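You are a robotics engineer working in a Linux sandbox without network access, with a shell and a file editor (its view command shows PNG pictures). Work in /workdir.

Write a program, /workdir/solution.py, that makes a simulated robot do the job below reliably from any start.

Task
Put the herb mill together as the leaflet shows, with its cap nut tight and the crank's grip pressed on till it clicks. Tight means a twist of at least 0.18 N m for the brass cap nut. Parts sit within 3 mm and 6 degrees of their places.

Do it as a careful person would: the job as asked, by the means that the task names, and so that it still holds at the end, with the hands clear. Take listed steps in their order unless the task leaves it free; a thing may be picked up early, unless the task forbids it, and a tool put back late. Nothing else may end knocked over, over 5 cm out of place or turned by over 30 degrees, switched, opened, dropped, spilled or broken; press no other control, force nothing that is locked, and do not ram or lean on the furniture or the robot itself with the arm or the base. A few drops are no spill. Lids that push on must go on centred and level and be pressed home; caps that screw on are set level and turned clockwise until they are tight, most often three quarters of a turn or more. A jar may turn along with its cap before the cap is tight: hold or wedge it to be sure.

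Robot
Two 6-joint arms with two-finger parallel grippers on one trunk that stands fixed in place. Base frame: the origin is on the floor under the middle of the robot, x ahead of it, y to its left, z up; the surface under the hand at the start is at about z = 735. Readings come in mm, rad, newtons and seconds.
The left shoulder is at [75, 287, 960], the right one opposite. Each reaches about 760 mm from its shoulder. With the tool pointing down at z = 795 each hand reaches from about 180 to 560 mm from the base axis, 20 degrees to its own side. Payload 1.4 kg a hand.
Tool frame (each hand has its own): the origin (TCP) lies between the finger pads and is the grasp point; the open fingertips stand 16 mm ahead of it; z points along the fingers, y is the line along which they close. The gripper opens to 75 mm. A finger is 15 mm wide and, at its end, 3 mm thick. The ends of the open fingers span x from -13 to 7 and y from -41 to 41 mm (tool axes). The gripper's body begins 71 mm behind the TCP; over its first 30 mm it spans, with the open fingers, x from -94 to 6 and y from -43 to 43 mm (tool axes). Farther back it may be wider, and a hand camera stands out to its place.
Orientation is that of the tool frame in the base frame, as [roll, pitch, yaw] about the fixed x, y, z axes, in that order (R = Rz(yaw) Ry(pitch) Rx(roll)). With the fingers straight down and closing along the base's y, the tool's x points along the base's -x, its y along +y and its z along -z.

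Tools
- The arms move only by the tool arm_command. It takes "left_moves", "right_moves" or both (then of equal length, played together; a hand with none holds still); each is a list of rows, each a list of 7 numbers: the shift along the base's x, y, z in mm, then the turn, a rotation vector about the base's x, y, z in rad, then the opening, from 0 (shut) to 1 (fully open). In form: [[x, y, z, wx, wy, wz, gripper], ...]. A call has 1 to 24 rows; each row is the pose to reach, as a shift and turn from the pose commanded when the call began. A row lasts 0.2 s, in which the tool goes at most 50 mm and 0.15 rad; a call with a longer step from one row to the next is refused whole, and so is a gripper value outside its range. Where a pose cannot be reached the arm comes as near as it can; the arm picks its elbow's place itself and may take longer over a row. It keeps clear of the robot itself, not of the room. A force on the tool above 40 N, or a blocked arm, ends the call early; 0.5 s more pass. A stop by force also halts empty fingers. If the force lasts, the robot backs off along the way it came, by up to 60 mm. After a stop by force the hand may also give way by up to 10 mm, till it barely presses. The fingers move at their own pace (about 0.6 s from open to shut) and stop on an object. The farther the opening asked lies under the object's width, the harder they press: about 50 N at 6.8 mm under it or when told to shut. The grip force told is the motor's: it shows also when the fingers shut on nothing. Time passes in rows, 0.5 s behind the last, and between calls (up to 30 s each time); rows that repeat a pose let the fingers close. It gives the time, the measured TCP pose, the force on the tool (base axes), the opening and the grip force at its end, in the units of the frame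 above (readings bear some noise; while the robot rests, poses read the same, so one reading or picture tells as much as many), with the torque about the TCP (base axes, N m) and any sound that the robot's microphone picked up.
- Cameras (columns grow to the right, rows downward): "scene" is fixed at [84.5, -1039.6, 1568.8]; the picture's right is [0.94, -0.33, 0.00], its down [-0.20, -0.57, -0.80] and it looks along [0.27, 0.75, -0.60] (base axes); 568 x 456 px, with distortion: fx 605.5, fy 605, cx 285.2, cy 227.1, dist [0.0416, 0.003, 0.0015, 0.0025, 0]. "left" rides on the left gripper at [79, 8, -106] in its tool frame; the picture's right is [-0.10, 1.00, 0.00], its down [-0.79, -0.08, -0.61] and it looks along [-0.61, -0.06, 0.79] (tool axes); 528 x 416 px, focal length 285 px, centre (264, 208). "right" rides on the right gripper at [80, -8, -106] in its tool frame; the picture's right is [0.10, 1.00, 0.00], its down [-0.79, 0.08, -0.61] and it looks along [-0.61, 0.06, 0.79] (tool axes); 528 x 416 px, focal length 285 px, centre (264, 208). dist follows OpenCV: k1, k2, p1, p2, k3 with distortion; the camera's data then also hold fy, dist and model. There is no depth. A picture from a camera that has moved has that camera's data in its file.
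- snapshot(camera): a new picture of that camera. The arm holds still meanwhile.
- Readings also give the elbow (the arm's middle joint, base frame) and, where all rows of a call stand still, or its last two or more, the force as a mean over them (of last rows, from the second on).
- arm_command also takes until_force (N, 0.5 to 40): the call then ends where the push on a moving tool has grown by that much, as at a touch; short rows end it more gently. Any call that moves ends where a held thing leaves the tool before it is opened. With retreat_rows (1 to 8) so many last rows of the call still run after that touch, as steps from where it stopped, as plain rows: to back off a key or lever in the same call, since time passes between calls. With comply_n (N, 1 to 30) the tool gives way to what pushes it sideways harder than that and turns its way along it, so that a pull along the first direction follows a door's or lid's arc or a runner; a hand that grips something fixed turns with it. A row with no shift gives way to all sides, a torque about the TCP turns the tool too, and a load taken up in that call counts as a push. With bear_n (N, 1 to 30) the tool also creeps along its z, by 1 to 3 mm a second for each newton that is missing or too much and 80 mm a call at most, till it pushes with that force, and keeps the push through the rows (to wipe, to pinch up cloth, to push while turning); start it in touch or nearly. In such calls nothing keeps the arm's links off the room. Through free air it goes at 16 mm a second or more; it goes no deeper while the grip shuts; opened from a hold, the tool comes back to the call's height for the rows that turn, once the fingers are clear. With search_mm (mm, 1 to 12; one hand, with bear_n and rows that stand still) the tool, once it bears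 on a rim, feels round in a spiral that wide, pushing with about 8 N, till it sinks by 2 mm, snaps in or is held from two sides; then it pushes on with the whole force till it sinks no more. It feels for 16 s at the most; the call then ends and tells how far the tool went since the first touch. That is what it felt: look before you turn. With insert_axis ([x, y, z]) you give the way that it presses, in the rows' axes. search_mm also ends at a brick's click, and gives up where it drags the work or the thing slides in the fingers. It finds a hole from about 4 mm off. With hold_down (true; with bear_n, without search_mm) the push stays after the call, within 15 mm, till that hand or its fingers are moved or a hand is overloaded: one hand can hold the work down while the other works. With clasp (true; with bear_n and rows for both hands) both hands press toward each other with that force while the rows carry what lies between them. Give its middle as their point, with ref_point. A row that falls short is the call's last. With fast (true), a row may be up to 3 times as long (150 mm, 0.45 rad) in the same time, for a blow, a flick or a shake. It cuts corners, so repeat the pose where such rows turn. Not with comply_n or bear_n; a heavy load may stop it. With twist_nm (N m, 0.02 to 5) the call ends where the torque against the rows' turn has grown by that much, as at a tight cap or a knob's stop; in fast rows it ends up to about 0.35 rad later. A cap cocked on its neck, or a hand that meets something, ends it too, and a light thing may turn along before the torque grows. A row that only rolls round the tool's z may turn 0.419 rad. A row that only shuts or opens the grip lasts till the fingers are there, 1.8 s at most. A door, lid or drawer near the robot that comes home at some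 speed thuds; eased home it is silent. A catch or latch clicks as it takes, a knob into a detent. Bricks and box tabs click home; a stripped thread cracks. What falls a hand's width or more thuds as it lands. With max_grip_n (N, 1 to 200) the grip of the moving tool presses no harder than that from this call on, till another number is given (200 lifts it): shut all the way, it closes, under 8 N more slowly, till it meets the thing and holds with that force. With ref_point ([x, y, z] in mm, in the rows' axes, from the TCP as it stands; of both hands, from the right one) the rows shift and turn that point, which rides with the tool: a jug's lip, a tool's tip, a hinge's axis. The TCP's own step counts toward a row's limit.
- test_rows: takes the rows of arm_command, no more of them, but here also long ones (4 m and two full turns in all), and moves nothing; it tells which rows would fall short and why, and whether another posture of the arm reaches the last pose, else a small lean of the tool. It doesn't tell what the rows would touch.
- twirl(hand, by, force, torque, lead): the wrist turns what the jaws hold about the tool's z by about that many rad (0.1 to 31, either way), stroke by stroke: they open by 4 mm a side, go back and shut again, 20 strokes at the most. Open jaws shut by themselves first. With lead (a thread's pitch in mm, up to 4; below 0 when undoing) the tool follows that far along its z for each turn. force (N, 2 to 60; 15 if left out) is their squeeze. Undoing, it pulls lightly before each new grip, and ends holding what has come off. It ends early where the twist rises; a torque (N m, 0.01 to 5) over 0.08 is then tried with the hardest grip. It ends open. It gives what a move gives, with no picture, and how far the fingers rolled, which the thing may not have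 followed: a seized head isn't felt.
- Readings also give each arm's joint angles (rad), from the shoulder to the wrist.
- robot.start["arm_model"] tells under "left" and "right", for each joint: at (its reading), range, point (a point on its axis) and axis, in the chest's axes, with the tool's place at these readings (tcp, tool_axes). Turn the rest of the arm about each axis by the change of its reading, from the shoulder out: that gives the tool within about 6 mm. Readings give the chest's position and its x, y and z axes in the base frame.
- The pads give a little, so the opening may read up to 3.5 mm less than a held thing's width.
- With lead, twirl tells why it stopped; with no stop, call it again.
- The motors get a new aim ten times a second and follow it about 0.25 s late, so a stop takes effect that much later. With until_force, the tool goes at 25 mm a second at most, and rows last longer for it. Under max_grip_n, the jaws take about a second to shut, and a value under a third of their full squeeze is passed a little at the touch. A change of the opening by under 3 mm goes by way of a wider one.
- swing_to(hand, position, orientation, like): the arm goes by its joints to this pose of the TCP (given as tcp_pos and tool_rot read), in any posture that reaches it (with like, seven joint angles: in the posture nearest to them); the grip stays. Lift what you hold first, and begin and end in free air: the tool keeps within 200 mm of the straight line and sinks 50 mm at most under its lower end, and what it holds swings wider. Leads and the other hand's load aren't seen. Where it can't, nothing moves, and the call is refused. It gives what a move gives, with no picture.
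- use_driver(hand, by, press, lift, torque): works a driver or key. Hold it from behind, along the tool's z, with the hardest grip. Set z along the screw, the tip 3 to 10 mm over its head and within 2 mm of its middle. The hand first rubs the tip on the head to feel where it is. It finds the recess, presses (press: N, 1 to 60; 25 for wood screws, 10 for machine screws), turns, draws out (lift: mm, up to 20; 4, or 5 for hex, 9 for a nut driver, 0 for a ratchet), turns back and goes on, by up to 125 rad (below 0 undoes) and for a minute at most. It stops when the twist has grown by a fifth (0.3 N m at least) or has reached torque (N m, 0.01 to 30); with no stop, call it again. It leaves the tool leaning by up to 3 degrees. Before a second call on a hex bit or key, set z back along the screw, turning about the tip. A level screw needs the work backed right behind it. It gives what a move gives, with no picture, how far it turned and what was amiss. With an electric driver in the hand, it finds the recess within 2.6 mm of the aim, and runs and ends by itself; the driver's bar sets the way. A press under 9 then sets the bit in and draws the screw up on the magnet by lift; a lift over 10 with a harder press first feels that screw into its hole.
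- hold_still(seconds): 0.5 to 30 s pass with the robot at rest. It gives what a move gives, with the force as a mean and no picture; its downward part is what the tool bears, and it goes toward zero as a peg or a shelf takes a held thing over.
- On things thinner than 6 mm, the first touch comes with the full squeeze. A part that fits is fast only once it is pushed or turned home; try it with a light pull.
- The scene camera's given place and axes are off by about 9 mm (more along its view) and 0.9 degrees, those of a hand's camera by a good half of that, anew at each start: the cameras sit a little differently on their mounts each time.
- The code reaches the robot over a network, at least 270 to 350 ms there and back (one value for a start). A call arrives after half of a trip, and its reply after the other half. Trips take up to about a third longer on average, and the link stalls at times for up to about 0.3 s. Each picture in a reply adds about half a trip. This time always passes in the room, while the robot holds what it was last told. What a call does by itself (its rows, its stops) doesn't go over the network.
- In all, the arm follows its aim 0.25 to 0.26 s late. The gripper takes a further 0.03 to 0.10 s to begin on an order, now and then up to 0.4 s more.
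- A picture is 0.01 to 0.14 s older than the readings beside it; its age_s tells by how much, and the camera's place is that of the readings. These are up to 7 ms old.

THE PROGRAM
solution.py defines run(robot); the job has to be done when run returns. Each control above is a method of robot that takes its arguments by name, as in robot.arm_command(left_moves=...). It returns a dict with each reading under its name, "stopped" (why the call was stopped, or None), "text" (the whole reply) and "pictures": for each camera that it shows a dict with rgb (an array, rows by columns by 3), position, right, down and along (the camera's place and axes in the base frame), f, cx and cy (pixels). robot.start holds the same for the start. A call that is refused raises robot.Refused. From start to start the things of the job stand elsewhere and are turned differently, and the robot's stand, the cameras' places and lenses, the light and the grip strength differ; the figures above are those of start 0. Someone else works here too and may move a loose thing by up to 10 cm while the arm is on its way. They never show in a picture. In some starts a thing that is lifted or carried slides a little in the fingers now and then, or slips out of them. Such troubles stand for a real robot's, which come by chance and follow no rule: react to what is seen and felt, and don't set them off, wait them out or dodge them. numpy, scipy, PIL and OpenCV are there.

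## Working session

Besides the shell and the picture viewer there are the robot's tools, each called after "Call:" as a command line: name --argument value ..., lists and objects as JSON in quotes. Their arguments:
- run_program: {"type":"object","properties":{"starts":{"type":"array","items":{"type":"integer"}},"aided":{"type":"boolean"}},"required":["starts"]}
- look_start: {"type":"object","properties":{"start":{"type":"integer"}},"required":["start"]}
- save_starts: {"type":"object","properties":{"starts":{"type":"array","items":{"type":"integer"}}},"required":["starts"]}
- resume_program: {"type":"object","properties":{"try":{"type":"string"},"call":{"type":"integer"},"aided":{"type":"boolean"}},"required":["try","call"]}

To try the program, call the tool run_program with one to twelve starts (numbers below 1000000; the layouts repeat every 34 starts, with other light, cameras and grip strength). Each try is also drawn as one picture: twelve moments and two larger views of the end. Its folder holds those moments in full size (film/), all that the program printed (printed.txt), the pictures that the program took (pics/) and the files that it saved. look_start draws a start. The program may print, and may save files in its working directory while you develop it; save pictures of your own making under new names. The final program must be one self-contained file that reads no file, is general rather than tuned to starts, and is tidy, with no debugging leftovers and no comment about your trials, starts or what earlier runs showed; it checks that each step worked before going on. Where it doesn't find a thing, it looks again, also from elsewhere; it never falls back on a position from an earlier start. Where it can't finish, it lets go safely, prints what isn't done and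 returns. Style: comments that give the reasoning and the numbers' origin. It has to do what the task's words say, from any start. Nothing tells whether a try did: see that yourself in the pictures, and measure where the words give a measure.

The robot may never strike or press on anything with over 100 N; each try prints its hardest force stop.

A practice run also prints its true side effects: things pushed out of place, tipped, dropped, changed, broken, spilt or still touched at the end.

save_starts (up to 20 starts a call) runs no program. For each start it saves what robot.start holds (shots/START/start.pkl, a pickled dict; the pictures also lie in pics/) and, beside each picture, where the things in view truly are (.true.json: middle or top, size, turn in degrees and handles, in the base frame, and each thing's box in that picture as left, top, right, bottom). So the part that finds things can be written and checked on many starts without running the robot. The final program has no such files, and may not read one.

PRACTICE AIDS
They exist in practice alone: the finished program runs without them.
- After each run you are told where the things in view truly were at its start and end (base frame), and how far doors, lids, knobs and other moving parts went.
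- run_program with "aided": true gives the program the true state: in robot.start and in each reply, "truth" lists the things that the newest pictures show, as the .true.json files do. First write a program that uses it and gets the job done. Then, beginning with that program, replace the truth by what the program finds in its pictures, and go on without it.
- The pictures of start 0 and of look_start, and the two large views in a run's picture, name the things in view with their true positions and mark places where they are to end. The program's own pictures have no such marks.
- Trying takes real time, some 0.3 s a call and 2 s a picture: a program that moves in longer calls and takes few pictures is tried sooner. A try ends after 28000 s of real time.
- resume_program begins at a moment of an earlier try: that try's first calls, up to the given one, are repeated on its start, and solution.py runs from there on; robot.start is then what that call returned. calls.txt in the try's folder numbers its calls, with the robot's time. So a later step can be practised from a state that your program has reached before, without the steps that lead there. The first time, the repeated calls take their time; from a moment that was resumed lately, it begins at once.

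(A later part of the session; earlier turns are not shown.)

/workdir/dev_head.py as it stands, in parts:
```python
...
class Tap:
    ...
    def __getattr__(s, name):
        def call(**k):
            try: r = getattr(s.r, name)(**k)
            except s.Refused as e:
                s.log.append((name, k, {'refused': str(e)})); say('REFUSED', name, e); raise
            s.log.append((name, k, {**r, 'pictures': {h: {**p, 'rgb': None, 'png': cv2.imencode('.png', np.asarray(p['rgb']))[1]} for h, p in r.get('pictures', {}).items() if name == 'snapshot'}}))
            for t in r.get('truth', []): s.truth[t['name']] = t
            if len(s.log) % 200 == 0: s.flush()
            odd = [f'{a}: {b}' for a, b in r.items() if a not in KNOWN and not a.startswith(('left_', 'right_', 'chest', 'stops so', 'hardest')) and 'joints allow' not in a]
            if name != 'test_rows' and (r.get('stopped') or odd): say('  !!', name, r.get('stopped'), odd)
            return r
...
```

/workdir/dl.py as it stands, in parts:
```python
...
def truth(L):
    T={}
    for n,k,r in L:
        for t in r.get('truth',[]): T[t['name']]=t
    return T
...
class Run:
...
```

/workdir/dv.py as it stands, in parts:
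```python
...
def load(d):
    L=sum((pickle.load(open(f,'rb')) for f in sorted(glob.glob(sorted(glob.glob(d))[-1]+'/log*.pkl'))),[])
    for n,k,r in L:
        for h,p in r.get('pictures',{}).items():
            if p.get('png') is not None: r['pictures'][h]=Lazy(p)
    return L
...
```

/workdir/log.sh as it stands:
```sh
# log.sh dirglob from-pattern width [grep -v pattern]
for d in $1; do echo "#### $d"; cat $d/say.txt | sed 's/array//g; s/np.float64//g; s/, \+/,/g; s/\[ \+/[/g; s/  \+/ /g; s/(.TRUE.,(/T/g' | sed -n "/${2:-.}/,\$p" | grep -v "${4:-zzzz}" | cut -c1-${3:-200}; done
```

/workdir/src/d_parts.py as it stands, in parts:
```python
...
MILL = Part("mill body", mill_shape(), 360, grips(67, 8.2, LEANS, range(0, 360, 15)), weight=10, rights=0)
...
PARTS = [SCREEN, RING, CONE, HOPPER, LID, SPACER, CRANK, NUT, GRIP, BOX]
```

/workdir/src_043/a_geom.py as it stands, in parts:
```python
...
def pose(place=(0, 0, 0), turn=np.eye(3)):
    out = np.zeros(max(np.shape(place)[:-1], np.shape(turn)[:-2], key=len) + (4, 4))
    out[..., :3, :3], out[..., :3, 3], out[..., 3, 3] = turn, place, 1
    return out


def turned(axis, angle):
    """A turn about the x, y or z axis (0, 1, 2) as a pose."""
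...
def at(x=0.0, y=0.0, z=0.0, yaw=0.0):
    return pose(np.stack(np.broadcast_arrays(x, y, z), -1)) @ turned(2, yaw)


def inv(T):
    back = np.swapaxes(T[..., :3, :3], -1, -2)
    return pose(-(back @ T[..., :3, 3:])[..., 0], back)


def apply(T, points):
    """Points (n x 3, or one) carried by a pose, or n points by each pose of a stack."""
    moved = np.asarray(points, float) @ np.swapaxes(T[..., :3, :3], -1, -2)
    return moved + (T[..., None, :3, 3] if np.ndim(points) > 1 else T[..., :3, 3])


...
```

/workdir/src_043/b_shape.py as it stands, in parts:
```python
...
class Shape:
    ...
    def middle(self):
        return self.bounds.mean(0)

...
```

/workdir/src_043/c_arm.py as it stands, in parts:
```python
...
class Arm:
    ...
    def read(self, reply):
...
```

```bash
cd /workdir; for s in 52 62 65 66 36 38 42 47 54 40; do echo "== $s"; sh log.sh runs/044_start$s . 170 | grep -E "TROUBLE|GAVE|Error|straight\?|END (brass cap|crank|catch)|SLID|!!" | grep -v "heard: snap\|twist\|torque" ; done
```

```text
== 52
[222 537/79] SLID [1.7 -1.2 0.5 -0.1 -0.7 -1.7] 0.6166506 0.8634259 T[151.4,74.2,-34. ]),-15.0,0)
[402 925/140] SLID [0.4 -3.8 -0.3 -0.5 1.4 3.4] 0.4062016 0.7440645 T[148.5,-56.8,-53. ]),20.0,1)
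[431 965/143] SLID [0.7 -4.9 -0.6 -0. 0.6 1.5] 0.37609202 0.7384815 T[173.1,39.8,-57. ]),18.0,1)
[451 995/147] SLID [1. -4. -1. -0.3 0.4 1.4] 0.3734562 0.74238676 T[175.5,36.1,-57. ]),20.0,1)
[474 1028/151] SLID [0.6 -4.3 -0.7 -0.1 0.8 2.3] 0.39698243 0.75006396 T[172.7,41.2,-54. ]),23.0,1)
[496 1064/156] SLID [0.4 -3. -0.5 0. 1.1 3.2] 0.4021574 0.7144125 T[172.6,38.9,-55. ]),25.0,1)
[516 1097/160] SLID [0.2 -4.7 -0.1 -0.3 1.3 3. ] 0.38275808 0.74842924 T[173.1,39.8,-53. ]),28.0,1)
[537 1138/163] SLID [-0.1 -3.7 -0.2 0.1 1.7 3.8] 0.3846943 0.7579062 T[175. ,35.2,-55. ]),31.0,2)
[657 1460/193] TROUBLE the hopper lid does not sit in its place 
[875 1938/259] TROUBLE a pose is out of reach 
[1134 2584/302] straight? [3.1 1.4] -1.77 {'body': 81,'rank': 82} T[3.6,0.2,0.2]),74.0,2) T[35.8,0.1,0.5]),-1.0,2)
[1142 2600/304] straight? [3.3 0.1] 1.37 {'body': 86,'rank': 78} T[3.1,-0.6,0.2]),75.0,2) T[35.8,0.1,0.5]),1.0,2)
[1150 2620/306] straight? [1.4 -0.6] -0.16 {'body': 90,'rank': 81} T[3.1,-0.6,0.2]),75.0,2) T[35.8,0.1,0.5]),0.0,2)
[1190 2687/312] SLID [1.7 0.9 0.1 -0. 0.1 0.2] 0.50410736 0.7032785 T[-7.9,-123.6,26.2]),-8.0,4)
[1231 2818/331] END crank [36.7 -0.4 0.5] 1.00 2
[1231 2818/331] END brass cap nut [4. -1.1 0.2] 75.00 2
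[1231 2818/331] END crank grip [72.6 -0.3 -0.4] -180.00 2
[1231 2818/331] END catch box [0. -22. -0.8] 0.00 0
== 62
[1 0/1] !! swing_to None ['head pan,tilt: [0.087,1.115]']
[2 1/1] !! arm_command None ['head pan,tilt: [0.087,1.115]']
[3 2/1] !! swing_to None ['head pan,tilt: [0.087,1.115]']
[4 4/1] !! arm_command None ['head pan,tilt: [0.087,1.115]']
[5 7/1] !! arm_command None ['head pan,tilt: [0.087,1.115]']
[7 8/1] !! arm_command None ['head pan,tilt: [0.087,1.115]']
[9 11/1] !! arm_command None ['head pan,tilt: [0.087,1.115]']
[11 12/1] !! arm_command None ['head pan,tilt: [0.087,1.115]']
[13 15/1] !! arm_command None ['head pan,tilt: [0.087,1.115]']
[15 17/1] !! arm_command None ['head pan,tilt: [0.087,1.115]']
[17 19/1] !! arm_command None ['head pan,tilt: [0.087,1.115]']
[19 21/1] !! arm_command None ['head pan,tilt: [0.087,1.115]']
[20 23/1] !! arm_command None ['head pan,tilt: [0.087,1.115]']
[22 25/1] !! arm_command None ['head pan,tilt: [0.087,1.115]']
[24 27/1] !! arm_command None ['head pan,tilt: [0.087,1.115]']
[26 29/1] !! arm_command None ['head pan,tilt: [0.087,1.115]']
[28 32/1] !! arm_command None ['head pan,tilt: [0.087,1.115]']
[30 34/1] !! arm_command None ['head pan,tilt: [0.087,1.115]']
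[32 36/1] !! arm_command None ['head pan,tilt: [0.087,1.115]']
[34 173/54] !! arm_command None ['head pan,tilt: [0.087,1.115]']
[35 175/54] !! arm_command None ['head pan,tilt: [0.087,1.115]']
[37 177/54] !! arm_command None ['head pan,tilt: [0.087,1.115]']
[39 180/54] !! arm_command None ['head pan,tilt: [0.087,1.115]']
[41 182/54] !! arm_command None ['head pan,tilt: [0.087,1.115]']
[43 184/54] !! arm_command None ['head pan,tilt: [0.087,1.115]']
[45 186/54] !! arm_command None ['head pan,tilt: [0.087,1.115]']
[47 189/54] !! arm_command None ['head pan,tilt: [0.087,1.115]']
[49 191/54] !! arm_command None ['head pan,tilt: [0.087,1.115]']
[51 193/54] !! arm_command None ['head pan,tilt: [0.087,1.115]']
[53 195/54] !! arm_command None ['head pan,tilt: [0.087,1.115]']
[55 197/54] !! arm_command None ['head pan,tilt: [0.087,1.115]']
[57 199/55] !! arm_command None ['head pan,tilt: [0.087,1.115]']
[58 201/55] !! arm_command None ['head pan,tilt: [0.087,1.115]']
[60 203/55] !! arm_command None ['head pan,tilt: [0.087,1.115]']
[62 206/55] !! arm_command None ['head pan,tilt: [0.087,1.115]']
[64 208/55] !! arm_command None ['head pan,tilt: [0.087,1.115]']
[66 210/55] !! arm_command None ['head pan,tilt: [0.087,1.115]']
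[68 213/55] !! arm_command None ['head pan,tilt: [0.087,1.115]']
[70 218/55] !! arm_command None ['head pan,tilt: [0.087,1.115]']
[72 222/55] !! arm_command None ['head pan,tilt: [0.087,1.115]']
[74 226/55] !! arm_command None ['head pan,tilt: [0.087,1.115]']
[76 258/72] !! arm_command None ['head pan,tilt: [0.087,1.115]']
[77 261/72] !! arm_command None ['head pan,tilt: [0.087,1.115]']
[79 264/72] !! arm_command None ['head pan,tilt: [0.087,1.115]']
[81 270/72] !! arm_command None ['head pan,tilt: [0.087,1.115]']
[83 275/72] !! arm_command None ['head pan,tilt: [0.087,1.115]']
[84 277/72] !! arm_command None ['head pan,tilt: [0.087,1.115]']
[85 280/72] !! arm_command None ['head pan,tilt: [0.087,1.115]']
[86 283/72] !! arm_command None ['head pan,tilt: [0.087,1.115]']
[87 285/72] !! arm_command None ['head pan,tilt: [0.087,1.115]']
[88 286/72] !! arm_command None ['head pan,tilt: [0.087,1.115]']
[89 288/72] !! arm_command None ['head pan,tilt: [0.087,1.115]']
[90 289/72] !! arm_command None ['head pan,tilt: [0.087,1.115]']
[91 290/72] !! arm_command None ['head pan,tilt: [0.087,1.115]']
[92 292/72] !! arm_command None ['head pan,tilt: [0.087,1.115]']
[94 294/72] !! arm_command None ['head pan,tilt: [0.087,1.115]']
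[95 297/72] !! arm_command None ['head pan,tilt: [0.087,1.115]']
[96 298/72] SLID [-0.8 -4.6 0.2 0.3 0.8 2.9] 0.3589377 0.6731235 T[-71.5,-149.5,-55. ]),59.0,1)
[97 304/73] !! arm_command None ['head pan,tilt: [0.087,1.115]']
[98 307/73] !! arm_command None ['head pan,tilt: [0.087,1.115]']
[100 310/73] !! arm_command None ['head pan,tilt: [0.087,1.115]']
[101 313/73] !! arm_command None ['head pan,tilt: [0.087,1.115]']
[102 315/73] !! arm_command None ['head pan,tilt: [0.087,1.115]']
[103 317/73] !! arm_command None ['head pan,tilt: [0.087,1.115]']
[104 318/73] !! arm_command None ['head pan,tilt: [0.087,1.115]']
[105 323/74] !! arm_command None ['head pan,tilt: [0.087,1.115]']
[107 326/74] !! arm_command None ['head pan,tilt: [0.087,1.115]']
[109 329/75] !! arm_command None ['head pan,tilt: [0.087,1.115]']
[111 332/75] !! arm_command None ['head pan,tilt: [0.087,1.115]']
[112 333/75] !! arm_command None ['head pan,tilt: [0.087,1.115]']
[113 334/75] !! arm_command None ['head pan,tilt: [0.087,1.115]']
[114 336/75] !! arm_command None ['head pan,tilt: [0.087,1.115]']
[115 336/75] !! arm_command None ['head pan,tilt: [0.087,1.115]']
[116 337/75] !! arm_command None ['head pan,tilt: [0.087,1.115]']
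[117 338/75] !! arm_command None ['head pan,tilt: [0.087,1.115]']
[118 340/75] !! arm_command None ['head pan,tilt: [0.087,1.115]']
[120 343/76] !! arm_command None ['head pan,tilt: [0.087,1.115]']
[121 345/76] !! arm_command None ['head pan,tilt: [0.087,1.115]']
[123 349/76] !! arm_command None ['head pan,tilt: [0.087,1.115]']
[125 352/76] !! arm_command None ['head pan,tilt: [0.087,1.115]']
[126 356/76] !! arm_command None ['head pan,tilt: [0.087,1.115]']
[127 359/76] !! arm_command None ['head pan,tilt: [0.087,1.115]']
[128 361/76] !! arm_command None ['head pan,tilt: [0.087,1.115]']
[129 362/76] !! arm_command None ['head pan,tilt: [0.087,1.115]']
[130 364/76] !! arm_command None ['head pan,tilt: [0.087,1.115]']
[132 367/76] !! arm_command None ['head pan,tilt: [0.087,1.115]']
[134 370/77] !! arm_command None ['head pan,tilt: [0.087,1.115]']
[136 373/77] !! arm_command None ['head pan,tilt: [0.087,1.115]']
[138 375/77] !! arm_command None ['head pan,tilt: [0.087,1.115]']
[140 378/78] !! arm_command None ['head pan,tilt: [0.087,1.115]']
[141 380/78] !! arm_command None ['head pan,tilt: [0.087,1.115]']
[143 383/78] !! arm_command None ['head pan,tilt: [0.087,1.115]']
[144 387/78] !! arm_command None ['head pan,tilt: [0.087,1.115]']
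[146 392/78] !! arm_command None ['head pan,tilt: [0.087,1.115]']
[149 398/79] !! arm_command None ['head pan,tilt: [0.087,1.115]']
[151 402/79] !! arm_command None ['head pan,tilt: [0.087,1.115]']
[153 406/79] !! arm_command None ['head pan,tilt: [0.087,1.115]']
[155 411/80] !! arm_command None ['head pan,tilt: [0.087,1.115]']
[156 416/80] !! arm_command None ['head pan,tilt: [0.087,1.115]']
[157 419/80] !! arm_command None ['head pan,tilt: [0.087,1.115]']
[158 423/80] !! arm_command None ['head pan,tilt: [0.087,1.115]']
[160 428/80] !! arm_command None ['head pan,tilt: [0.087,1.115]']
[161 429/80] !! arm_command None ['head pan,tilt: [0.087,1.115]']
[162 431/80] !! arm_command None ['head pan,tilt: [0.087,1.115]']
[164 436/82] !! arm_command None ['head pan,tilt: [0.087,1.115]']
[165 438/82] !! arm_command None ['head pan,tilt: [0.087,1.115]']
[167 440/82] !! arm_command None ['head pan,tilt: [0.087,1.115]']
[169 442/83] !! arm_command None ['head pan,tilt: [0.087,1.115]']
[171 444/83] !! arm_command None ['head pan,tilt: [0.087,1.115]']
[173 446/83] !! arm_command None ['head pan,tilt: [0.087,1.115]']
[174 448/83] !! arm_command None ['head pan,tilt: [0.087,1.115]']
[176 452/83] !! arm_command None ['head pan,tilt: [0.087,1.115]']
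[178 457/83] !! arm_command None ['head pan,tilt: [0.087,1.115]']
[179 457/83] !! arm_command None ['head pan,tilt: [0.087,1.115]']
[182 462/84] !! arm_command None ['head pan,tilt: [0.087,1.115]']
[185 468/85] !! arm_command None ['head pan,tilt: [0.087,1.115]']
[186 472/85] !! arm_command None ['head pan,tilt: [0.087,1.115]']
[187 475/85] !! arm_command None ['head pan,tilt: [0.087,1.115]']
[190 484/87] !! arm_command None ['head pan,tilt: [0.087,1.115]']
[191 485/87] !! arm_command None ['head pan,tilt: [0.087,1.115]']
[192 487/87] !! arm_command None ['head pan,tilt: [0.087,1.115]']
[195 506/94] !! arm_command None ['head pan,tilt: [0.087,1.115]']
[196 506/94] !! arm_command None ['head pan,tilt: [0.087,1.115]']
[197 508/94] !! arm_command None ['head pan,tilt: [0.087,1.115]']
[199 510/94] !! arm_command None ['head pan,tilt: [0.087,1.115]']
[201 512/94] !! arm_command None ['head pan,tilt: [0.087,1.115]']
[203 514/94] !! arm_command None ['head pan,tilt: [0.087,1.115]']
[204 515/94] !! arm_command None ['head pan,tilt: [0.087,1.115]']
[205 517/94] !! arm_command None ['head pan,tilt: [0.087,1.115]']
[206 518/94] !! arm_command None ['head pan,tilt: [0.087,1.115]']
[207 520/94] !! arm_command None ['head pan,tilt: [0.087,1.115]']
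[209 521/95] !! arm_command None ['head pan,tilt: [0.087,1.115]']
[210 524/95] !! arm_command None ['head pan,tilt: [0.087,1.115]']
[211 524/95] TROUBLE a pose is out of reach 
[212 526/95] !! arm_command None ['head pan,tilt: [0.087,1.115]']
[213 531/96] !! arm_command None ['head pan,tilt: [0.087,1.115]']
[214 533/96] !! arm_command None ['head pan,tilt: [0.087,1.115]']
[216 536/96] !! arm_command None ['head pan,tilt: [0.087,1.115]']
[217 539/96] !! arm_command None ['head pan,tilt: [0.087,1.115]']
[218 540/96] !! arm_command None ['head pan,tilt: [0.087,1.115]']
[219 542/96] !! arm_command None ['head pan,tilt: [0.087,1.115]']
[220 544/96] !! arm_command None ['head pan,tilt: [0.087,1.115]']
[221 546/96] !! arm_command None ['head pan,tilt: [0.087,1.115]']
[222 547/96] !! arm_command None ['head pan,tilt: [0.087,1.115]']
[223 549/96] !! arm_command None ['head pan,tilt: [0.087,1.115]']
[225 551/96] !! arm_command None ['head pan,tilt: [0.087,1.115]']
[227 553/96] !! arm_command None ['head pan,tilt: [0.087,1.115]']
[229 557/97] !! arm_command None ['head pan,tilt: [0.087,1.115]']
[231 559/97] !! arm_command None ['head pan,tilt: [0.087,1.115]']
[233 570/103] !! arm_command None ['head pan,tilt: [0.087,1.115]']
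[235 572/103] !! arm_command None ['head pan,tilt: [0.087,1.115]']
[237 574/103] !! arm_command None ['head pan,tilt: [0.087,1.115]']
[239 577/103] !! arm_command None ['head pan,tilt: [0.087,1.115]']
[240 579/103] !! arm_command None ['head pan,tilt: [0.087,1.115]']
[241 581/103] !! arm_command None ['head pan,tilt: [0.087,1.115]']
[243 583/103] !! arm_command None ['head pan,tilt: [0.087,1.115]']
[244 586/103] !! arm_command None ['head pan,tilt: [0.087,1.115]']
[246 592/103] !! arm_command None ['head pan,tilt: [0.087,1.115]']
[247 594/103] !! arm_command None ['head pan,tilt: [0.087,1.115]']
[249 602/104] !! arm_command None ['head pan,tilt: [0.087,1.115]']
[252 612/105] !! arm_command None ['head pan,tilt: [0.087,1.115]']
[255 618/106] !! arm_command None ['head pan,tilt: [0.087,1.115]']
[258 624/108] !! arm_command None ['head pan,tilt: [0.087,1.115]']
[259 626/108] !! arm_command None ['head pan,tilt: [0.087,1.115]']
[260 629/108] !! arm_command None ['head pan,tilt: [0.087,1.115]']
[263 635/109] !! arm_command None ['head pan,tilt: [0.087,1.115]']
[264 637/109] !! arm_command None ['head pan,tilt: [0.087,1.115]']
[267 643/110] !! arm_command None ['head pan,tilt: [0.087,1.115]']
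[268 645/110] !! arm_command None ['head pan,tilt: [0.087,1.115]']
[269 647/110] !! arm_command None ['head pan,tilt: [0.087,1.115]']
[270 649/110] !! arm_command None ['head pan,tilt: [0.087,1.115]']
[273 657/112] !! arm_command None ['head pan,tilt: [0.087,1.115]']
[274 662/112] !! arm_command None ['head pan,tilt: [0.087,1.115]']
[275 666/112] !! arm_command None ['head pan,tilt: [0.087,1.115]']
[278 676/113] !! arm_command None ['head pan,tilt: [0.087,1.115]']
[279 677/113] !! arm_command None ['head pan,tilt: [0.087,1.115]']
[280 679/113] !! arm_command None ['head pan,tilt: [0.087,1.115]']
[283 688/116] !! arm_command None ['head pan,tilt: [0.087,1.115]']
[284 690/116] !! arm_command None ['head pan,tilt: [0.087,1.115]']
[286 692/116] !! arm_command None ['head pan,tilt: [0.087,1.115]']
[288 695/117] !! arm_command None ['head pan,tilt: [0.087,1.115]']
[290 697/117] !! arm_command None ['head pan,tilt: [0.087,1.115]']
[291 699/117] !! arm_command None ['head pan,tilt: [0.087,1.115]']
[292 700/117] !! arm_command None ['head pan,tilt: [0.087,1.115]']
[293 702/117] !! arm_command None ['head pan,tilt: [0.087,1.115]']
[294 703/117] !! arm_command None ['head pan,tilt: [0.087,1.115]']
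[296 706/117] !! arm_command None ['head pan,tilt: [0.087,1.115]']
[297 709/117] !! arm_command None ['head pan,tilt: [0.087,1.115]']
[298 710/117] SLID [2.3 0.8 -0.2 -0.2 0.2 1.6] 0.33738706 0.67418665 T[146.3,212. ,-61. ]),178.0,1)
[299 715/117] !! arm_command None ['head pan,tilt: [0.087,1.115]']
[300 716/117] !! arm_command None ['head pan,tilt: [0.087,1.115]']
[302 721/117] !! arm_command None ['head pan,tilt: [0.087,1.115]']
[305 731/119] !! arm_command None ['head pan,tilt: [0.087,1.115]']
[306 733/119] !! arm_command None ['head pan,tilt: [0.087,1.115]']
[307 734/119] !! arm_command None ['head pan,tilt: [0.087,1.115]']
[310 744/121] !! arm_command None ['head pan,tilt: [0.087,1.115]']
[311 747/121] !! arm_command None ['head pan,tilt: [0.087,1.115]']
[312 749/121] !! arm_command None ['head pan,tilt: [0.087,1.115]']
[313 751/121] !! arm_command None ['head pan,tilt: [0.087,1.115]']
[314 753/121] !! arm_command None ['head pan,tilt: [0.087,1.115]']
[315 755/121] !! arm_command None ['head pan,tilt: [0.087,1.115]']
[316 758/121] !! arm_command None ['head pan,tilt: [0.087,1.115]']
[319 770/123] !! arm_command None ['head pan,tilt: [0.087,1.115]']
[320 774/123] !! arm_command None ['head pan,tilt: [0.087,1.115]']
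< truncated lines 226-581 >
...795 2075/237] !! arm_command None ['head pan,tilt: [0.087,1.115]']
[796 2077/237] !! arm_command None ['head pan,tilt: [0.087,1.115]']
[797 2081/237] !! arm_command None ['head pan,tilt: [0.087,1.115]']
[800 2090/239] !! arm_command None ['head pan,tilt: [0.087,1.115]']
[801 2092/239] !! arm_command None ['head pan,tilt: [0.087,1.115]']
[802 2094/239] !! arm_command None ['head pan,tilt: [0.087,1.115]']
[805 2105/240] !! arm_command None ['head pan,tilt: [0.087,1.115]']
[806 2111/241] !! arm_command None ['head pan,tilt: [0.087,1.115]']
[810 2132/242] !! arm_command None ['head pan,tilt: [0.087,1.115]']
[811 2134/242] !! arm_command None ['head pan,tilt: [0.087,1.115]']
[812 2135/242] !! arm_command None ['head pan,tilt: [0.087,1.115]']
[815 2141/245] !! arm_command None ['head pan,tilt: [0.087,1.115]']
[816 2143/245] !! arm_command None ['head pan,tilt: [0.087,1.115]']
[817 2144/245] !! arm_command None ['head pan,tilt: [0.087,1.115]']
[821 2154/250] straight? [3.2 2.2] -2.82 {'body': 83,'rank': 85} T[3.1,-0.4,0.2]),143.0,2) T[35.8,-1.3,0.5]),-3.0,2)
[822 2156/250] !! arm_command None ['head pan,tilt: [0.087,1.115]']
[823 2158/250] !! arm_command None ['head pan,tilt: [0.087,1.115]']
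[824 2165/250] !! arm_command None ['head pan,tilt: [0.087,1.115]']
[825 2167/250] !! arm_command None ['head pan,tilt: [0.087,1.115]']
[826 2169/250] !! arm_command None ['head pan,tilt: [0.087,1.115]']
[827 2170/250] !! arm_command None ['head pan,tilt: [0.087,1.115]']
[829 2173/253] straight? [1.3 -0.7] 0.79 {'body': 84,'rank': 87} T[3.1,-0.4,0.2]),146.0,2) T[35.3,0.1,0.5]),1.0,2)
[830 2180/256] !! arm_command None ['head pan,tilt: [0.087,1.115]']
[831 2181/256] !! arm_command None ['head pan,tilt: [0.087,1.115]']
[833 2183/256] !! arm_command None ['head pan,tilt: [0.087,1.115]']
[835 2185/257] !! arm_command None ['head pan,tilt: [0.087,1.115]']
[837 2187/257] !! arm_command None ['head pan,tilt: [0.087,1.115]']
[838 2188/257] !! arm_command None ['head pan,tilt: [0.087,1.115]']
[839 2189/257] !! arm_command None ['head pan,tilt: [0.087,1.115]']
[840 2190/257] !! arm_command None ['head pan,tilt: [0.087,1.115]']
[841 2191/257] !! arm_command None ['head pan,tilt: [0.087,1.115]']
[843 2194/257] !! arm_command None ['head pan,tilt: [0.087,1.115]']
[844 2196/257] !! arm_command None ['head pan,tilt: [0.087,1.115]']
[846 2201/257] !! arm_command None ['head pan,tilt: [0.087,1.115]']
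[847 2203/257] !! arm_command None ['head pan,tilt: [0.087,1.115]']
[849 2205/257] !! arm_command None ['head pan,tilt: [0.087,1.115]']
[850 2209/257] !! arm_command None ['head pan,tilt: [0.087,1.115]']
[851 2211/257] !! arm_command None ['head pan,tilt: [0.087,1.115]']
[852 2213/257] !! arm_command None ['head pan,tilt: [0.087,1.115]']
[853 2214/257] !! arm_command None ['head pan,tilt: [0.087,1.115]']
[854 2217/258] !! arm_command None ['head pan,tilt: [0.087,1.115]']
[855 2217/258] !! arm_command None ['head pan,tilt: [0.087,1.115]']
[856 2219/258] !! arm_command None ['head pan,tilt: [0.087,1.115]']
[858 2222/258] !! arm_command None ['head pan,tilt: [0.087,1.115]']
[860 2224/258] !! arm_command None ['head pan,tilt: [0.087,1.115]']
[862 2227/258] !! arm_command None ['head pan,tilt: [0.087,1.115]']
[863 2228/258] !! arm_command None ['head pan,tilt: [0.087,1.115]']
[865 2231/259] !! arm_command None ['head pan,tilt: [0.087,1.115]']
[866 2234/259] !! arm_command None ['head pan,tilt: [0.087,1.115]']
[868 2240/259] !! arm_command None ['head pan,tilt: [0.087,1.115]']
[869 2242/259] !! arm_command None ['head pan,tilt: [0.087,1.115]']
[871 2246/260] !! arm_command None ['head pan,tilt: [0.087,1.115]']
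[874 2253/262] !! arm_command None ['head pan,tilt: [0.087,1.115]']
[877 2261/264] !! arm_command None ['head pan,tilt: [0.087,1.115]']
[880 2275/266] !! arm_command None ['head pan,tilt: [0.087,1.115]']
[881 2279/266] !! arm_command None ['head pan,tilt: [0.087,1.115]']
[882 2285/266] !! arm_command None ['head pan,tilt: [0.087,1.115]']
[885 2303/269] !! arm_command None ['head pan,tilt: [0.087,1.115]']
[888 2314/271] !! arm_command None ['head pan,tilt: [0.087,1.115]']
[889 2315/271] !! arm_command None ['head pan,tilt: [0.087,1.115]']
[890 2316/271] !! arm_command None ['head pan,tilt: [0.087,1.115]']
[893 2326/276] !! arm_command None ['head pan,tilt: [0.087,1.115]']
[894 2329/276] !! arm_command None ['head pan,tilt: [0.087,1.115]']
[895 2333/276] !! arm_command None ['head pan,tilt: [0.087,1.115]']
[896 2339/276] !! arm_command None ['head pan,tilt: [0.087,1.115]']
[897 2341/276] !! arm_command None ['head pan,tilt: [0.087,1.115]']
[898 2345/276] !! arm_command None ['head pan,tilt: [0.087,1.115]']
[899 2347/276] !! arm_command None ['head pan,tilt: [0.087,1.115]']
[900 2351/276] !! arm_command None ['head pan,tilt: [0.087,1.115]']
[901 2354/276] !! arm_command None ['head pan,tilt: [0.087,1.115]']
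[902 2357/276] !! arm_command None ['head pan,tilt: [0.087,1.115]']
[903 2361/276] !! arm_command None ['head pan,tilt: [0.087,1.115]']
[904 2365/276] !! arm_command None ['head pan,tilt: [0.087,1.115]']
[905 2368/276] !! arm_command None ['head pan,tilt: [0.087,1.115]']
[906 2370/276] !! arm_command None ['head pan,tilt: [0.087,1.115]']
[907 2371/276] !! arm_command None ['head pan,tilt: [0.087,1.115]']
[908 2373/276] !! arm_command None ['head pan,tilt: [0.087,1.115]']
[911 2381/280] !! arm_command None ['head pan,tilt: [0.087,1.115]']
[912 2383/280] !! arm_command None ['head pan,tilt: [0.087,1.115]']
[912 2383/280] END crank [36.7 0.6 0.5] 1.00 2
[912 2383/280] END brass cap nut [3.1 -0.4 0.2] 147.00 2
[912 2383/280] END crank grip [71.1 1. 0.6] 14.00 2
[912 2383/280] END catch box [1. -21.4 -0.8] 0.00 0
== 65
[107 328/54] SLID [2.3 2.1 -0.6 -0.7 0.2 2.7] 0.33514643 0.7775 T[-167.,-23.,-58.]),-138.0,1)
[801 2060/206] !! arm_command None ["left hand out of reach,approached as far as the arm can: row 1 (row 1: the arm can't take that pose from this posture; short by 0.0 m
[807 2080/207] !! arm_command stopped in row 20 (left hand): the held thing left the tool; the commanded pose is now the measured one ['stopped in row 20 (left hand): the
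[870 2220/228] straight? [2.7 -0.4] -3.02 {'body': 90,'rank': 92} T[2.1,-0.7,0.2]),-108.0,2) T[35.3,-2. ,0.5]),-3.0,2)
[878 2237/230] straight? [3. -0.5] -0.52 {'body': 92,'rank': 89} T[2.1,-0.7,0.2]),-106.0,2) T[35.3,-0.6,0.5]),-1.0,2)
[886 2253/233] straight? [2.1 -0.9] -0.66 {'body': 91,'rank': 87} T[2.1,-0.7,0.2]),-106.0,2) T[34.6,-1.3,0.5]),-1.0,2)
[894 2270/235] straight? [2.4 -0.8] -0.41 {'body': 93,'rank': 87} T[2.1,-0.7,0.2]),-106.0,2) T[34.6,-1.3,0.5]),-1.0,2)
[958 2452/261] END crank [35.3 -0.6 0.5] -1.00 2
[958 2452/261] END brass cap nut [2.8 -0. 0.2] -106.00 2
[958 2452/261] END crank grip [70.7 -1.2 0.6] -99.00 2
[958 2452/261] END catch box [0.3 -21.9 -0.8] 1.00 0
== 66
[135 332/45] SLID [-2. -2.9 -0.3 -1.5 1.2 -1.7] 0.57800996 0.7845902 T[-104.7,141.7,-58. ]),41.0,1)
[187 428/52] SLID [1.8 0.4 -0.3 0.3 -1.5 -2. ] 0.6151139 0.80456 T[0.,0.,0.]),0.0,4)
[400 841/95] SLID [1.8 -0.3 -0.1 -0.6 -0. 2.1] 0.64968425 0.8226521 T[46.2,174.1,-57. ]),143.0,0)
[960 2420/226] !! arm_command None ["left hand out of reach,approached as far as the arm can: row 1 (row 1: the arm can't take that pose from this posture; short by 0.0 m
[968 2443/226] !! arm_command None ["left hand out of reach,approached as far as the arm can: row 1 (row 1: the arm can't take that pose from this posture; short by 0.0 m
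[976 2466/226] !! arm_command None ["left hand out of reach,approached as far as the arm can: row 1 (row 1: the arm can't take that pose from this posture; short by 0.0 m
[1042 2597/254] straight? [3.6 -0.4] -1.39 {'body': 90,'rank': 91} T[2.8,0.4,0.2]),-111.0,2) T[35.8,-0.1,0.5]),-1.0,2)
[1050 2616/256] straight? [2. -1.2] -0.06 {'body': 90,'rank': 92} T[2.8,0.4,0.2]),-110.0,2) T[35.8,-0.1,0.5]),0.0,2)
[1058 2635/258] straight? [1.9 -1. ] -0.37 {'body': 90,'rank': 90} T[2.8,0.4,0.2]),-110.0,2) T[35.8,-0.1,0.5]),0.0,2)
[1066 2652/260] straight? [2.2 -1.1] -0.08 {'body': 90,'rank': 96} T[3.6,-0.1,0.2]),-110.0,2) T[35.8,-0.1,0.5]),0.0,2)
[1139 2866/287] END crank [35.6 1.3 0.5] 1.00 2
[1139 2866/287] END brass cap nut [2.6 1.8 0.2] -109.00 2
[1139 2866/287] END crank grip [70.6 1.9 0.6] 99.00 2
[1139 2866/287] END catch box [1.1 -20.6 -0.8] 0.00 0
== 36
[611 1467/149] TROUBLE the fingers have not got the nut and the crank 
[821 2056/181] TROUBLE the crank grip does not sit in its place 
[837 2084/189] straight? [2.3 0.6] -3.70 {'body': 85,'rank': 93} T[3.6,0.5,0.2]),41.0,2) T[36.1,-1.2,0.5]),-3.0,2)
[845 2103/191] straight? [1.9 0.8] -0.54 {'body': 87,'rank': 89} T[2.9,1.3,0.2]),45.0,2) T[35.5,1. ,0.5]),0.0,2)
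[853 2120/193] straight? [1.7 1. ] -0.65 {'body': 87,'rank': 85} T[2.9,1.3,0.2]),44.0,2) T[35.5,1. ,0.5]),0.0,2)
[937 2328/220] TROUBLE the catch box is not all the way in 
[951 2353/224] END crank [35.5 1. 0.5] 0.00 2
[951 2353/224] END brass cap nut [2.2 0.6 0.2] 45.00 2
[951 2353/224] END crank grip [70.8 0.5 0.6] -143.00 2
[951 2353/224] END catch box [0.3 -21.3 -0.8] 0.00 0
== 38
[302 666/85] SLID [4. -0.7 0. -0.9 -0.1 3.3] 0.43086305 0.79369146 T[-4.,1.,118.]),139.0,1)
[327 740/96] TROUBLE the hopper lid is not where it was 
[564 1250/167] TROUBLE no hand can hold the crank while the nut is turned 
[568 1254/167] TROUBLE no hand can hold the crank while the nut is turned 
[572 1258/167] TROUBLE no hand can hold the crank while the nut is turned 
[576 1261/167] TROUBLE no hand can hold the crank while the nut is turned 
[580 1264/167] TROUBLE no hand can hold the crank while the nut is turned 
[584 1267/167] TROUBLE no hand can hold the crank while the nut is turned 
[588 1270/167] GAVE UP tightening the cap nut no hand can hold the crank while the nut is turned 
[594 1277/167] END crank [33.6 1.4 -4.5] 0.00 13
[594 1277/167] END brass cap nut [-1.3 1.8 6.2] 46.00 1
[594 1277/167] END crank grip [158.5 146.8 -168.4] -16.00 0
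[594 1277/167] END catch box [223.7 267.3 -10.8] -16.00 0
== 42
[267 635/80] SLID [-0.2 -2.9 -0.5 -0.4 0.2 1.4] 0.5310947 0.7248159 T[-0.6,-181.6,-53. ]),-85.0,1)
[776 2010/219] straight? [3. 0.2] -4.91 {'body': 91,'rank': 91} T[2.2,-0.2,0.2]),-160.0,1) T[35.7,-2.8,0.5]),-5.0,1)
[784 2031/221] straight? [2.4 -0.3] -0.06 {'body': 88,'rank': 94} T[3.6,0.2,0.2]),-155.0,2) T[36.4,0.3,0.5]),0.0,2)
[792 2048/224] straight? [2.6 -0.1] -0.29 {'body': 86,'rank': 90} T[3.1,-0.7,0.2]),-155.0,2) T[35.8,-0.5,0.5]),0.0,2)
[800 2065/226] straight? [2.4 0.1] -0.31 {'body': 88,'rank': 92} T[3.6,0.2,0.2]),-155.0,2) T[36.4,0.3,0.5]),0.0,2)
[881 2259/253] END crank [35.3 -1.4 0.5] -1.00 2
[881 2259/253] END brass cap nut [3.1 -0.7 0.2] -155.00 2
[881 2259/253] END crank grip [71.2 -1.9 0.6] -124.00 2
[881 2259/253] END catch box [1. -21.6 -0.8] 0.00 0
== 47
[137 367/58] !! arm_command stopped in row 11 (right hand): the held thing left the tool; the commanded pose is now the measured one ['stopped in row 11 (right hand): the
[137 367/58] TROUBLE the mill body slipped out of the fingers 
[176 441/68] !! arm_command stopped in row 13 (right hand): the arm was blocked; the commanded pose is now the measured one ['stopped in row 13 (right hand): the arm was 
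[230 526/74] SLID [-0.4 0.6 -7.8 0.4 0.1 0.4] 0.30598623 0.73202425 T[-2.2,-0.6,33. ]),-143.0,1)
[626 1501/189] !! arm_command stopped in row 20 (left hand): the held thing left the tool; the commanded pose is now the measured one ['stopped in row 20 (left hand): the
[653 1594/192] !! arm_command stopped in row 19 (left hand): the held thing left the tool; the commanded pose is now the measured one ['stopped in row 19 (left hand): the
[876 2165/236] straight? [2.3 1.3] 0.98 {'body': 80,'rank': 87} T[3.6,0.5,0.2]),16.0,2) T[36.2,1.6,0.5]),1.0,2)
[884 2182/238] straight? [2.3 2.1] 3.44 {'body': 83,'rank': 90} T[3.6,0.5,0.2]),18.0,2) T[36.3,3.1,0.5]),4.0,2)
[892 2202/241] straight? [2.3 0.9] 0.36 {'body': 81,'rank': 86} T[3.6,0.5,0.2]),15.0,2) T[36.2,1.6,0.5]),0.0,2)
[900 2219/243] straight? [2.7 0.8] 0.34 {'body': 82,'rank': 86} T[3.6,0.5,0.2]),15.0,2) T[36.2,1.6,0.5]),0.0,2)
[976 2422/271] TROUBLE the catch box is not all the way in 
[990 2449/276] END crank [36.2 1.6 0.5] 0.00 2
[990 2449/276] END brass cap nut [4.3 1.2 0.2] 15.00 2
[990 2449/276] END crank grip [71.6 1.2 -0.4] -5.00 2
[990 2449/276] END catch box [0.3 -21.3 -0.8] 0.00 0
== 54
[177 405/63] TROUBLE no hand can take the mill body where it lies 
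[248 513/76] !! arm_command stopped in row 10 (left hand): the arm was blocked; the commanded pose is now the measured one ['stopped in row 10 (left hand): the arm was bl
[435 881/114] SLID [2.2 2.2 0.1 -0.8 -0.6 3.3] 0.41506574 0.6652593 T[-260.3,26.5,-61. ]),98.0,1)
[626 1303/169] !! arm_command None ['left hand out of reach,approached as far as the arm can: row 11 (row 11: the arm would meet the other arm; short by 27.0 mm and 0.0 r
[626 1303/169] TROUBLE the arm was stopped on its way 
[993 2244/255] straight? [3. 1.4] -4.16 {'body': 88,'rank': 84} T[3. ,0.9,0.2]),-2.0,2) T[35. ,-1.1,0.5]),-4.0,2)
[1001 2264/257] straight? [3.6 0.3] 1.34 {'body': 88,'rank': 84} T[2.2,0.3,0.2]),4.0,2) T[35.5,1.6,0.5]),2.0,2)
[1009 2281/259] straight? [2.7 0.3] -0.01 {'body': 89,'rank': 85} T[2.2,0.3,0.2]),3.0,2) T[35.2,0.3,0.5]),0.0,2)
[1017 2297/261] straight? [2.3 0.4] -0.86 {'body': 89,'rank': 82} T[2.8,-0.5,0.2]),2.0,2) T[35.2,0.3,0.5]),0.0,2)
[1102 2479/291] END crank [35.8 -0.6 0.5] -1.00 2
[1102 2479/291] END brass cap nut [3. 0.9 0.2] 2.00 2
[1102 2479/291] END crank grip [71. -0.3 -0.4] 127.00 2
[1102 2479/291] END catch box [-0.9 -21.4 -0.8] 0.00 0
== 40
[114 281/51] SLID [0.3 -1.9 -0.3 0.2 -0.5 1.2] 0.6038344 0.8874076 T[-276. ,27.6,-54. ]),-81.0,0)
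[297 629/84] SLID [-0.9 -2.1 0.2 -0.2 0.8 2.6] 0.55920553 0.75622374 T[-134.4,-128.7,-56. ]),-17.0,1)
[759 1855/204] straight? [3.1 -0.2] -5.08 {'body': 96,'rank': 90} T[2.8,-0. ,0.2]),122.0,1) T[35.4,-2.8,0.5]),-5.0,1)
[767 1880/205] straight? [2.5 -0.4] -0.10 {'body': 94,'rank': 90} T[2.8,-0. ,0.2]),127.0,2) T[35.4,-0. ,0.5]),0.0,2)
[775 1897/207] straight? [2.8 -0.2] -0.32 {'body': 95,'rank': 90} T[2.8,-0. ,0.2]),127.0,2) T[35.4,-0. ,0.5]),0.0,2)
[783 1915/210] straight? [2.4 -0.5] -0.14 {'body': 95,'rank': 91} T[2.8,-0. ,0.2]),127.0,2) T[35.4,-0. ,0.5]),0.0,2)
[783 1915/210] TROUBLE no hand can take the catch box where it lies 
[798 1933/215] TROUBLE no hand can take the catch box where it lies 
[811 1951/219] TROUBLE no hand can take the catch box where it lies 
[824 1968/224] TROUBLE no hand can take the catch box where it lies 
[837 1984/229] TROUBLE no hand can take the catch box where it lies 
[850 2003/234] TROUBLE no hand can take the catch box where it lies 
[853 2006/234] GAVE UP putting the catch box in place no hand can take the catch box where it lies 
[858 2010/234] END crank [35.4 -0. 0.5] 0.00 2
[858 2010/234] END brass cap nut [2.8 -0. 0.2] 127.00 2
[858 2010/234] END crank grip [70.7 -0. 0.6] -12.00 2
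[858 2010/234] END catch box [235.5 -12. -10.8] 75.00 0
```

```bash
cd /workdir && export OPENBLAS_NUM_THREADS=1; sed -i "s/'chest', 'stops so'/'chest', 'head', 'stops so'/" dev_head.py; sed -i 's/do echo "#### $d"; cat $d\/say.txt |/do echo "#### $d"; grep -v "head pan" $d\/say.txt |/' log.sh; cat > /tmp/a.py <<'E'
exec(open('/workdir/dl.py').read())
np.set_printoptions(precision=2,suppress=True,linewidth=200)
out={}
for d in sorted(glob.glob('runs/044_*')):
    if d.endswith('38'): continue
    N,S=pickle.load(open(d+'/notes.pkl','rb'))
    for key in ('putting the crank in place','putting the crank grip in place','setting the crank straight','putting the catch box in place','end'):
        T=S[key]['truth']; m=T['mill body']
        for P in PARTS[:8]:
            t=T[P.name]; out.setdefault((key,P.name),[]).append(np.r_[apply(turned(2,-m['yaw']),np.array(t['centre'])-m['centre'])+[0,0,MILL.middle[2]-P.middle[2]-P.seat],t['tilt']])
for (k,n),v in out.items():
    if n not in ('brass screen',) and not(k.endswith('crank in place') and n in('crank','brass cap nut')): print(k[-22:],'|',n,np.mean(v,0),np.std(v,0)[:2])
E
python3 /tmp/a.py
```

```text
ing the crank in place | ring burr [-0.17  0.16 -0.2   0.  ] [0.57 0.54]
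ing the crank in place | cone burr [-0.53  0.11 -0.19  0.11] [0.5  0.35]
ing the crank in place | red hopper [-0.59  0.22 -0.    0.  ] [0.61 0.47]
ing the crank in place | hopper lid [-0.66  0.3  -0.2   0.  ] [0.53 0.29]
ing the crank in place | white spacer [-0.6  0.2  0.2  0. ] [0.57 0.23]
he crank grip in place | ring burr [ 0.04  0.27 -0.2   0.  ] [0.32 0.39]
he crank grip in place | cone burr [1.03 0.39 0.7  1.  ] [0.51 0.45]
he crank grip in place | red hopper [ 0.26  0.51 -0.    0.  ] [0.45 0.6 ]
he crank grip in place | hopper lid [ 0.77  0.54 -0.2   0.  ] [0.53 0.4 ]
he crank grip in place | white spacer [1.27 1.02 0.2  0.  ] [0.63 0.42]
he crank grip in place | crank [34.89 -0.74  0.83  1.11] [0.71 1.22]
he crank grip in place | brass cap nut [2.05 0.69 0.2  1.11] [0.68 0.79]
ing the crank straight | ring burr [ 0.06  0.1  -0.2   0.  ] [0.16 0.27]
ing the crank straight | cone burr [1.43 0.15 0.7  1.56] [0.48 0.38]
ing the crank straight | red hopper [ 0.78  0.42 -0.    0.  ] [0.38 0.42]
ing the crank straight | hopper lid [ 1.41  0.28 -0.2   0.  ] [0.32 0.24]
ing the crank straight | white spacer [1.8  0.55 0.2  0.  ] [0.33 0.47]
ing the crank straight | crank [35.67 -1.06  0.5   1.78] [0.36 1.36]
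ing the crank straight | brass cap nut [2.99 0.15 0.2  1.78] [0.53 0.49]
the catch box in place | ring burr [ 0.06  0.1  -0.2   0.  ] [0.16 0.27]
the catch box in place | cone burr [1.5  0.22 0.7  1.78] [0.43 0.54]
the catch box in place | red hopper [ 0.75  0.14 -0.    0.  ] [0.35 0.54]
the catch box in place | hopper lid [ 1.3   0.07 -0.2   0.  ] [0.41 0.6 ]
the catch box in place | white spacer [ 1.75 -0.24  0.2   0.  ] [0.49 0.54]
the catch box in place | crank [35.58  0.22  0.5   2.  ] [0.5  0.75]
the catch box in place | brass cap nut [ 3.07 -0.05  0.2   2.  ] [0.46 0.6 ]
end | ring burr [ 0.04  0.19 -0.2   0.  ] [0.48 0.42]
end | cone burr [1.45 0.32 0.7  1.78] [0.58 0.59]
end | red hopper [ 0.69  0.23 -0.    0.  ] [0.48 0.59]
end | hopper lid [ 1.47  0.12 -0.2   0.  ] [0.49 0.69]
end | white spacer [2.05 0.26 0.2  0.  ] [0.59 0.78]
end | crank [35.83  0.17  0.5   2.  ] [0.53 0.96]
end | brass cap nut [3.1  0.25 0.2  2.  ] [0.63 0.9 ]
```

```bash
cd /workdir && export OPENBLAS_NUM_THREADS=1; cat > /tmp/a.py <<'E'
exec(open('/workdir/dl.py').read())
np.set_printoptions(precision=1,suppress=True,linewidth=200)
for run,a in (('044_start65',886),('044_start40',775),('044_start42',792),('044_start47',892)):
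    R=Run('runs/'+run); T=truth(R.L[:a]); m=T['mill body']; M=at(*m['centre'][:2],744,m['yaw']); print(run)
    for i in range(a+1,a+6):
        n,k,r=R.L[i]
        if n!='snapshot': print(i,'tcp',apply(inv(M),np.array(r['left_tcp_pos'])),r['left_opening'],apply(inv(pose(turn=M[:3,:3])),np.array(r['left_force'])),r['t'])
E
python3 /tmp/a.py
```

```text
044_start65
887 tcp [  3.4  -2.2 191.4] 43.7 [-2.   5.1  0.9] 1979.0
888 tcp [  3.7  -2.3 191.4] 26.2 [-1.4  2.9  0.6] 1981.0
889 tcp [ -0.8  -2.  190.9] 26.2 [ 2.  -6.  -0.7] 1983.7
890 tcp [  1.4  -1.  191.3] 26.2 [-0.4  3.8  1. ] 1985.2
891 tcp [  0.3  -1.6 191.2] 43.7 [ 0.4 -2.8 -0.9] 1986.7
044_start40
776 tcp [  5.1   0.6 192.5] 44.4 [-0.8  4.1  0.9] 1669.6
777 tcp [  5.2   0.6 191.8] 25.6 [-2.4  3.1  0.4] 1671.0
778 tcp [  0.4  -0.6 191.2] 25.6 [ 3.2 -5.6  0. ] 1673.6
779 tcp [  1.8   0.  191.4] 25.6 [ 0.9 -1.6 -0.6] 1674.8
780 tcp [  1.9   0.1 191.3] 44.5 [-0.2 -0.6  0.5] 1676.2
044_start42
793 tcp [  2.4  -0.7 192.8] 44.5 [-2.7  3.   0.9] 1762.1
794 tcp [  2.2  -0.8 192.5] 25.6 [-3.3  4.3  1.3] 1763.6
795 tcp [ -1.7  -1.9 192.2] 25.6 [ 4.9 -2.8  0.2] 1766.3
796 tcp [ -0.9  -1.5 192.4] 25.6 [-5.3  7.1  3. ] 1767.5
797 tcp [ -0.3  -1.2 192.2] 44.4 [-2.1  3.5  1.4] 1769.1
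044_start47
893 tcp [  2.3  -0.9 191.5] 44.0 [-0.4  1.2 -0.2] 2000.0
894 tcp [  2.   -0.7 191.5] 25.9 [-1.7  3.1  1.2] 2001.4
895 tcp [ -2.7  -1.1 191.6] 25.9 [ 2.3 -1.8  0.2] 2004.1
896 tcp [ -1.   -0.8 191.5] 25.9 [ 0.6 -2.4  0.1] 2005.4
897 tcp [ -1.   -0.7 191.5] 44.0 [ 0.  -2.  -1.2] 2006.9
```

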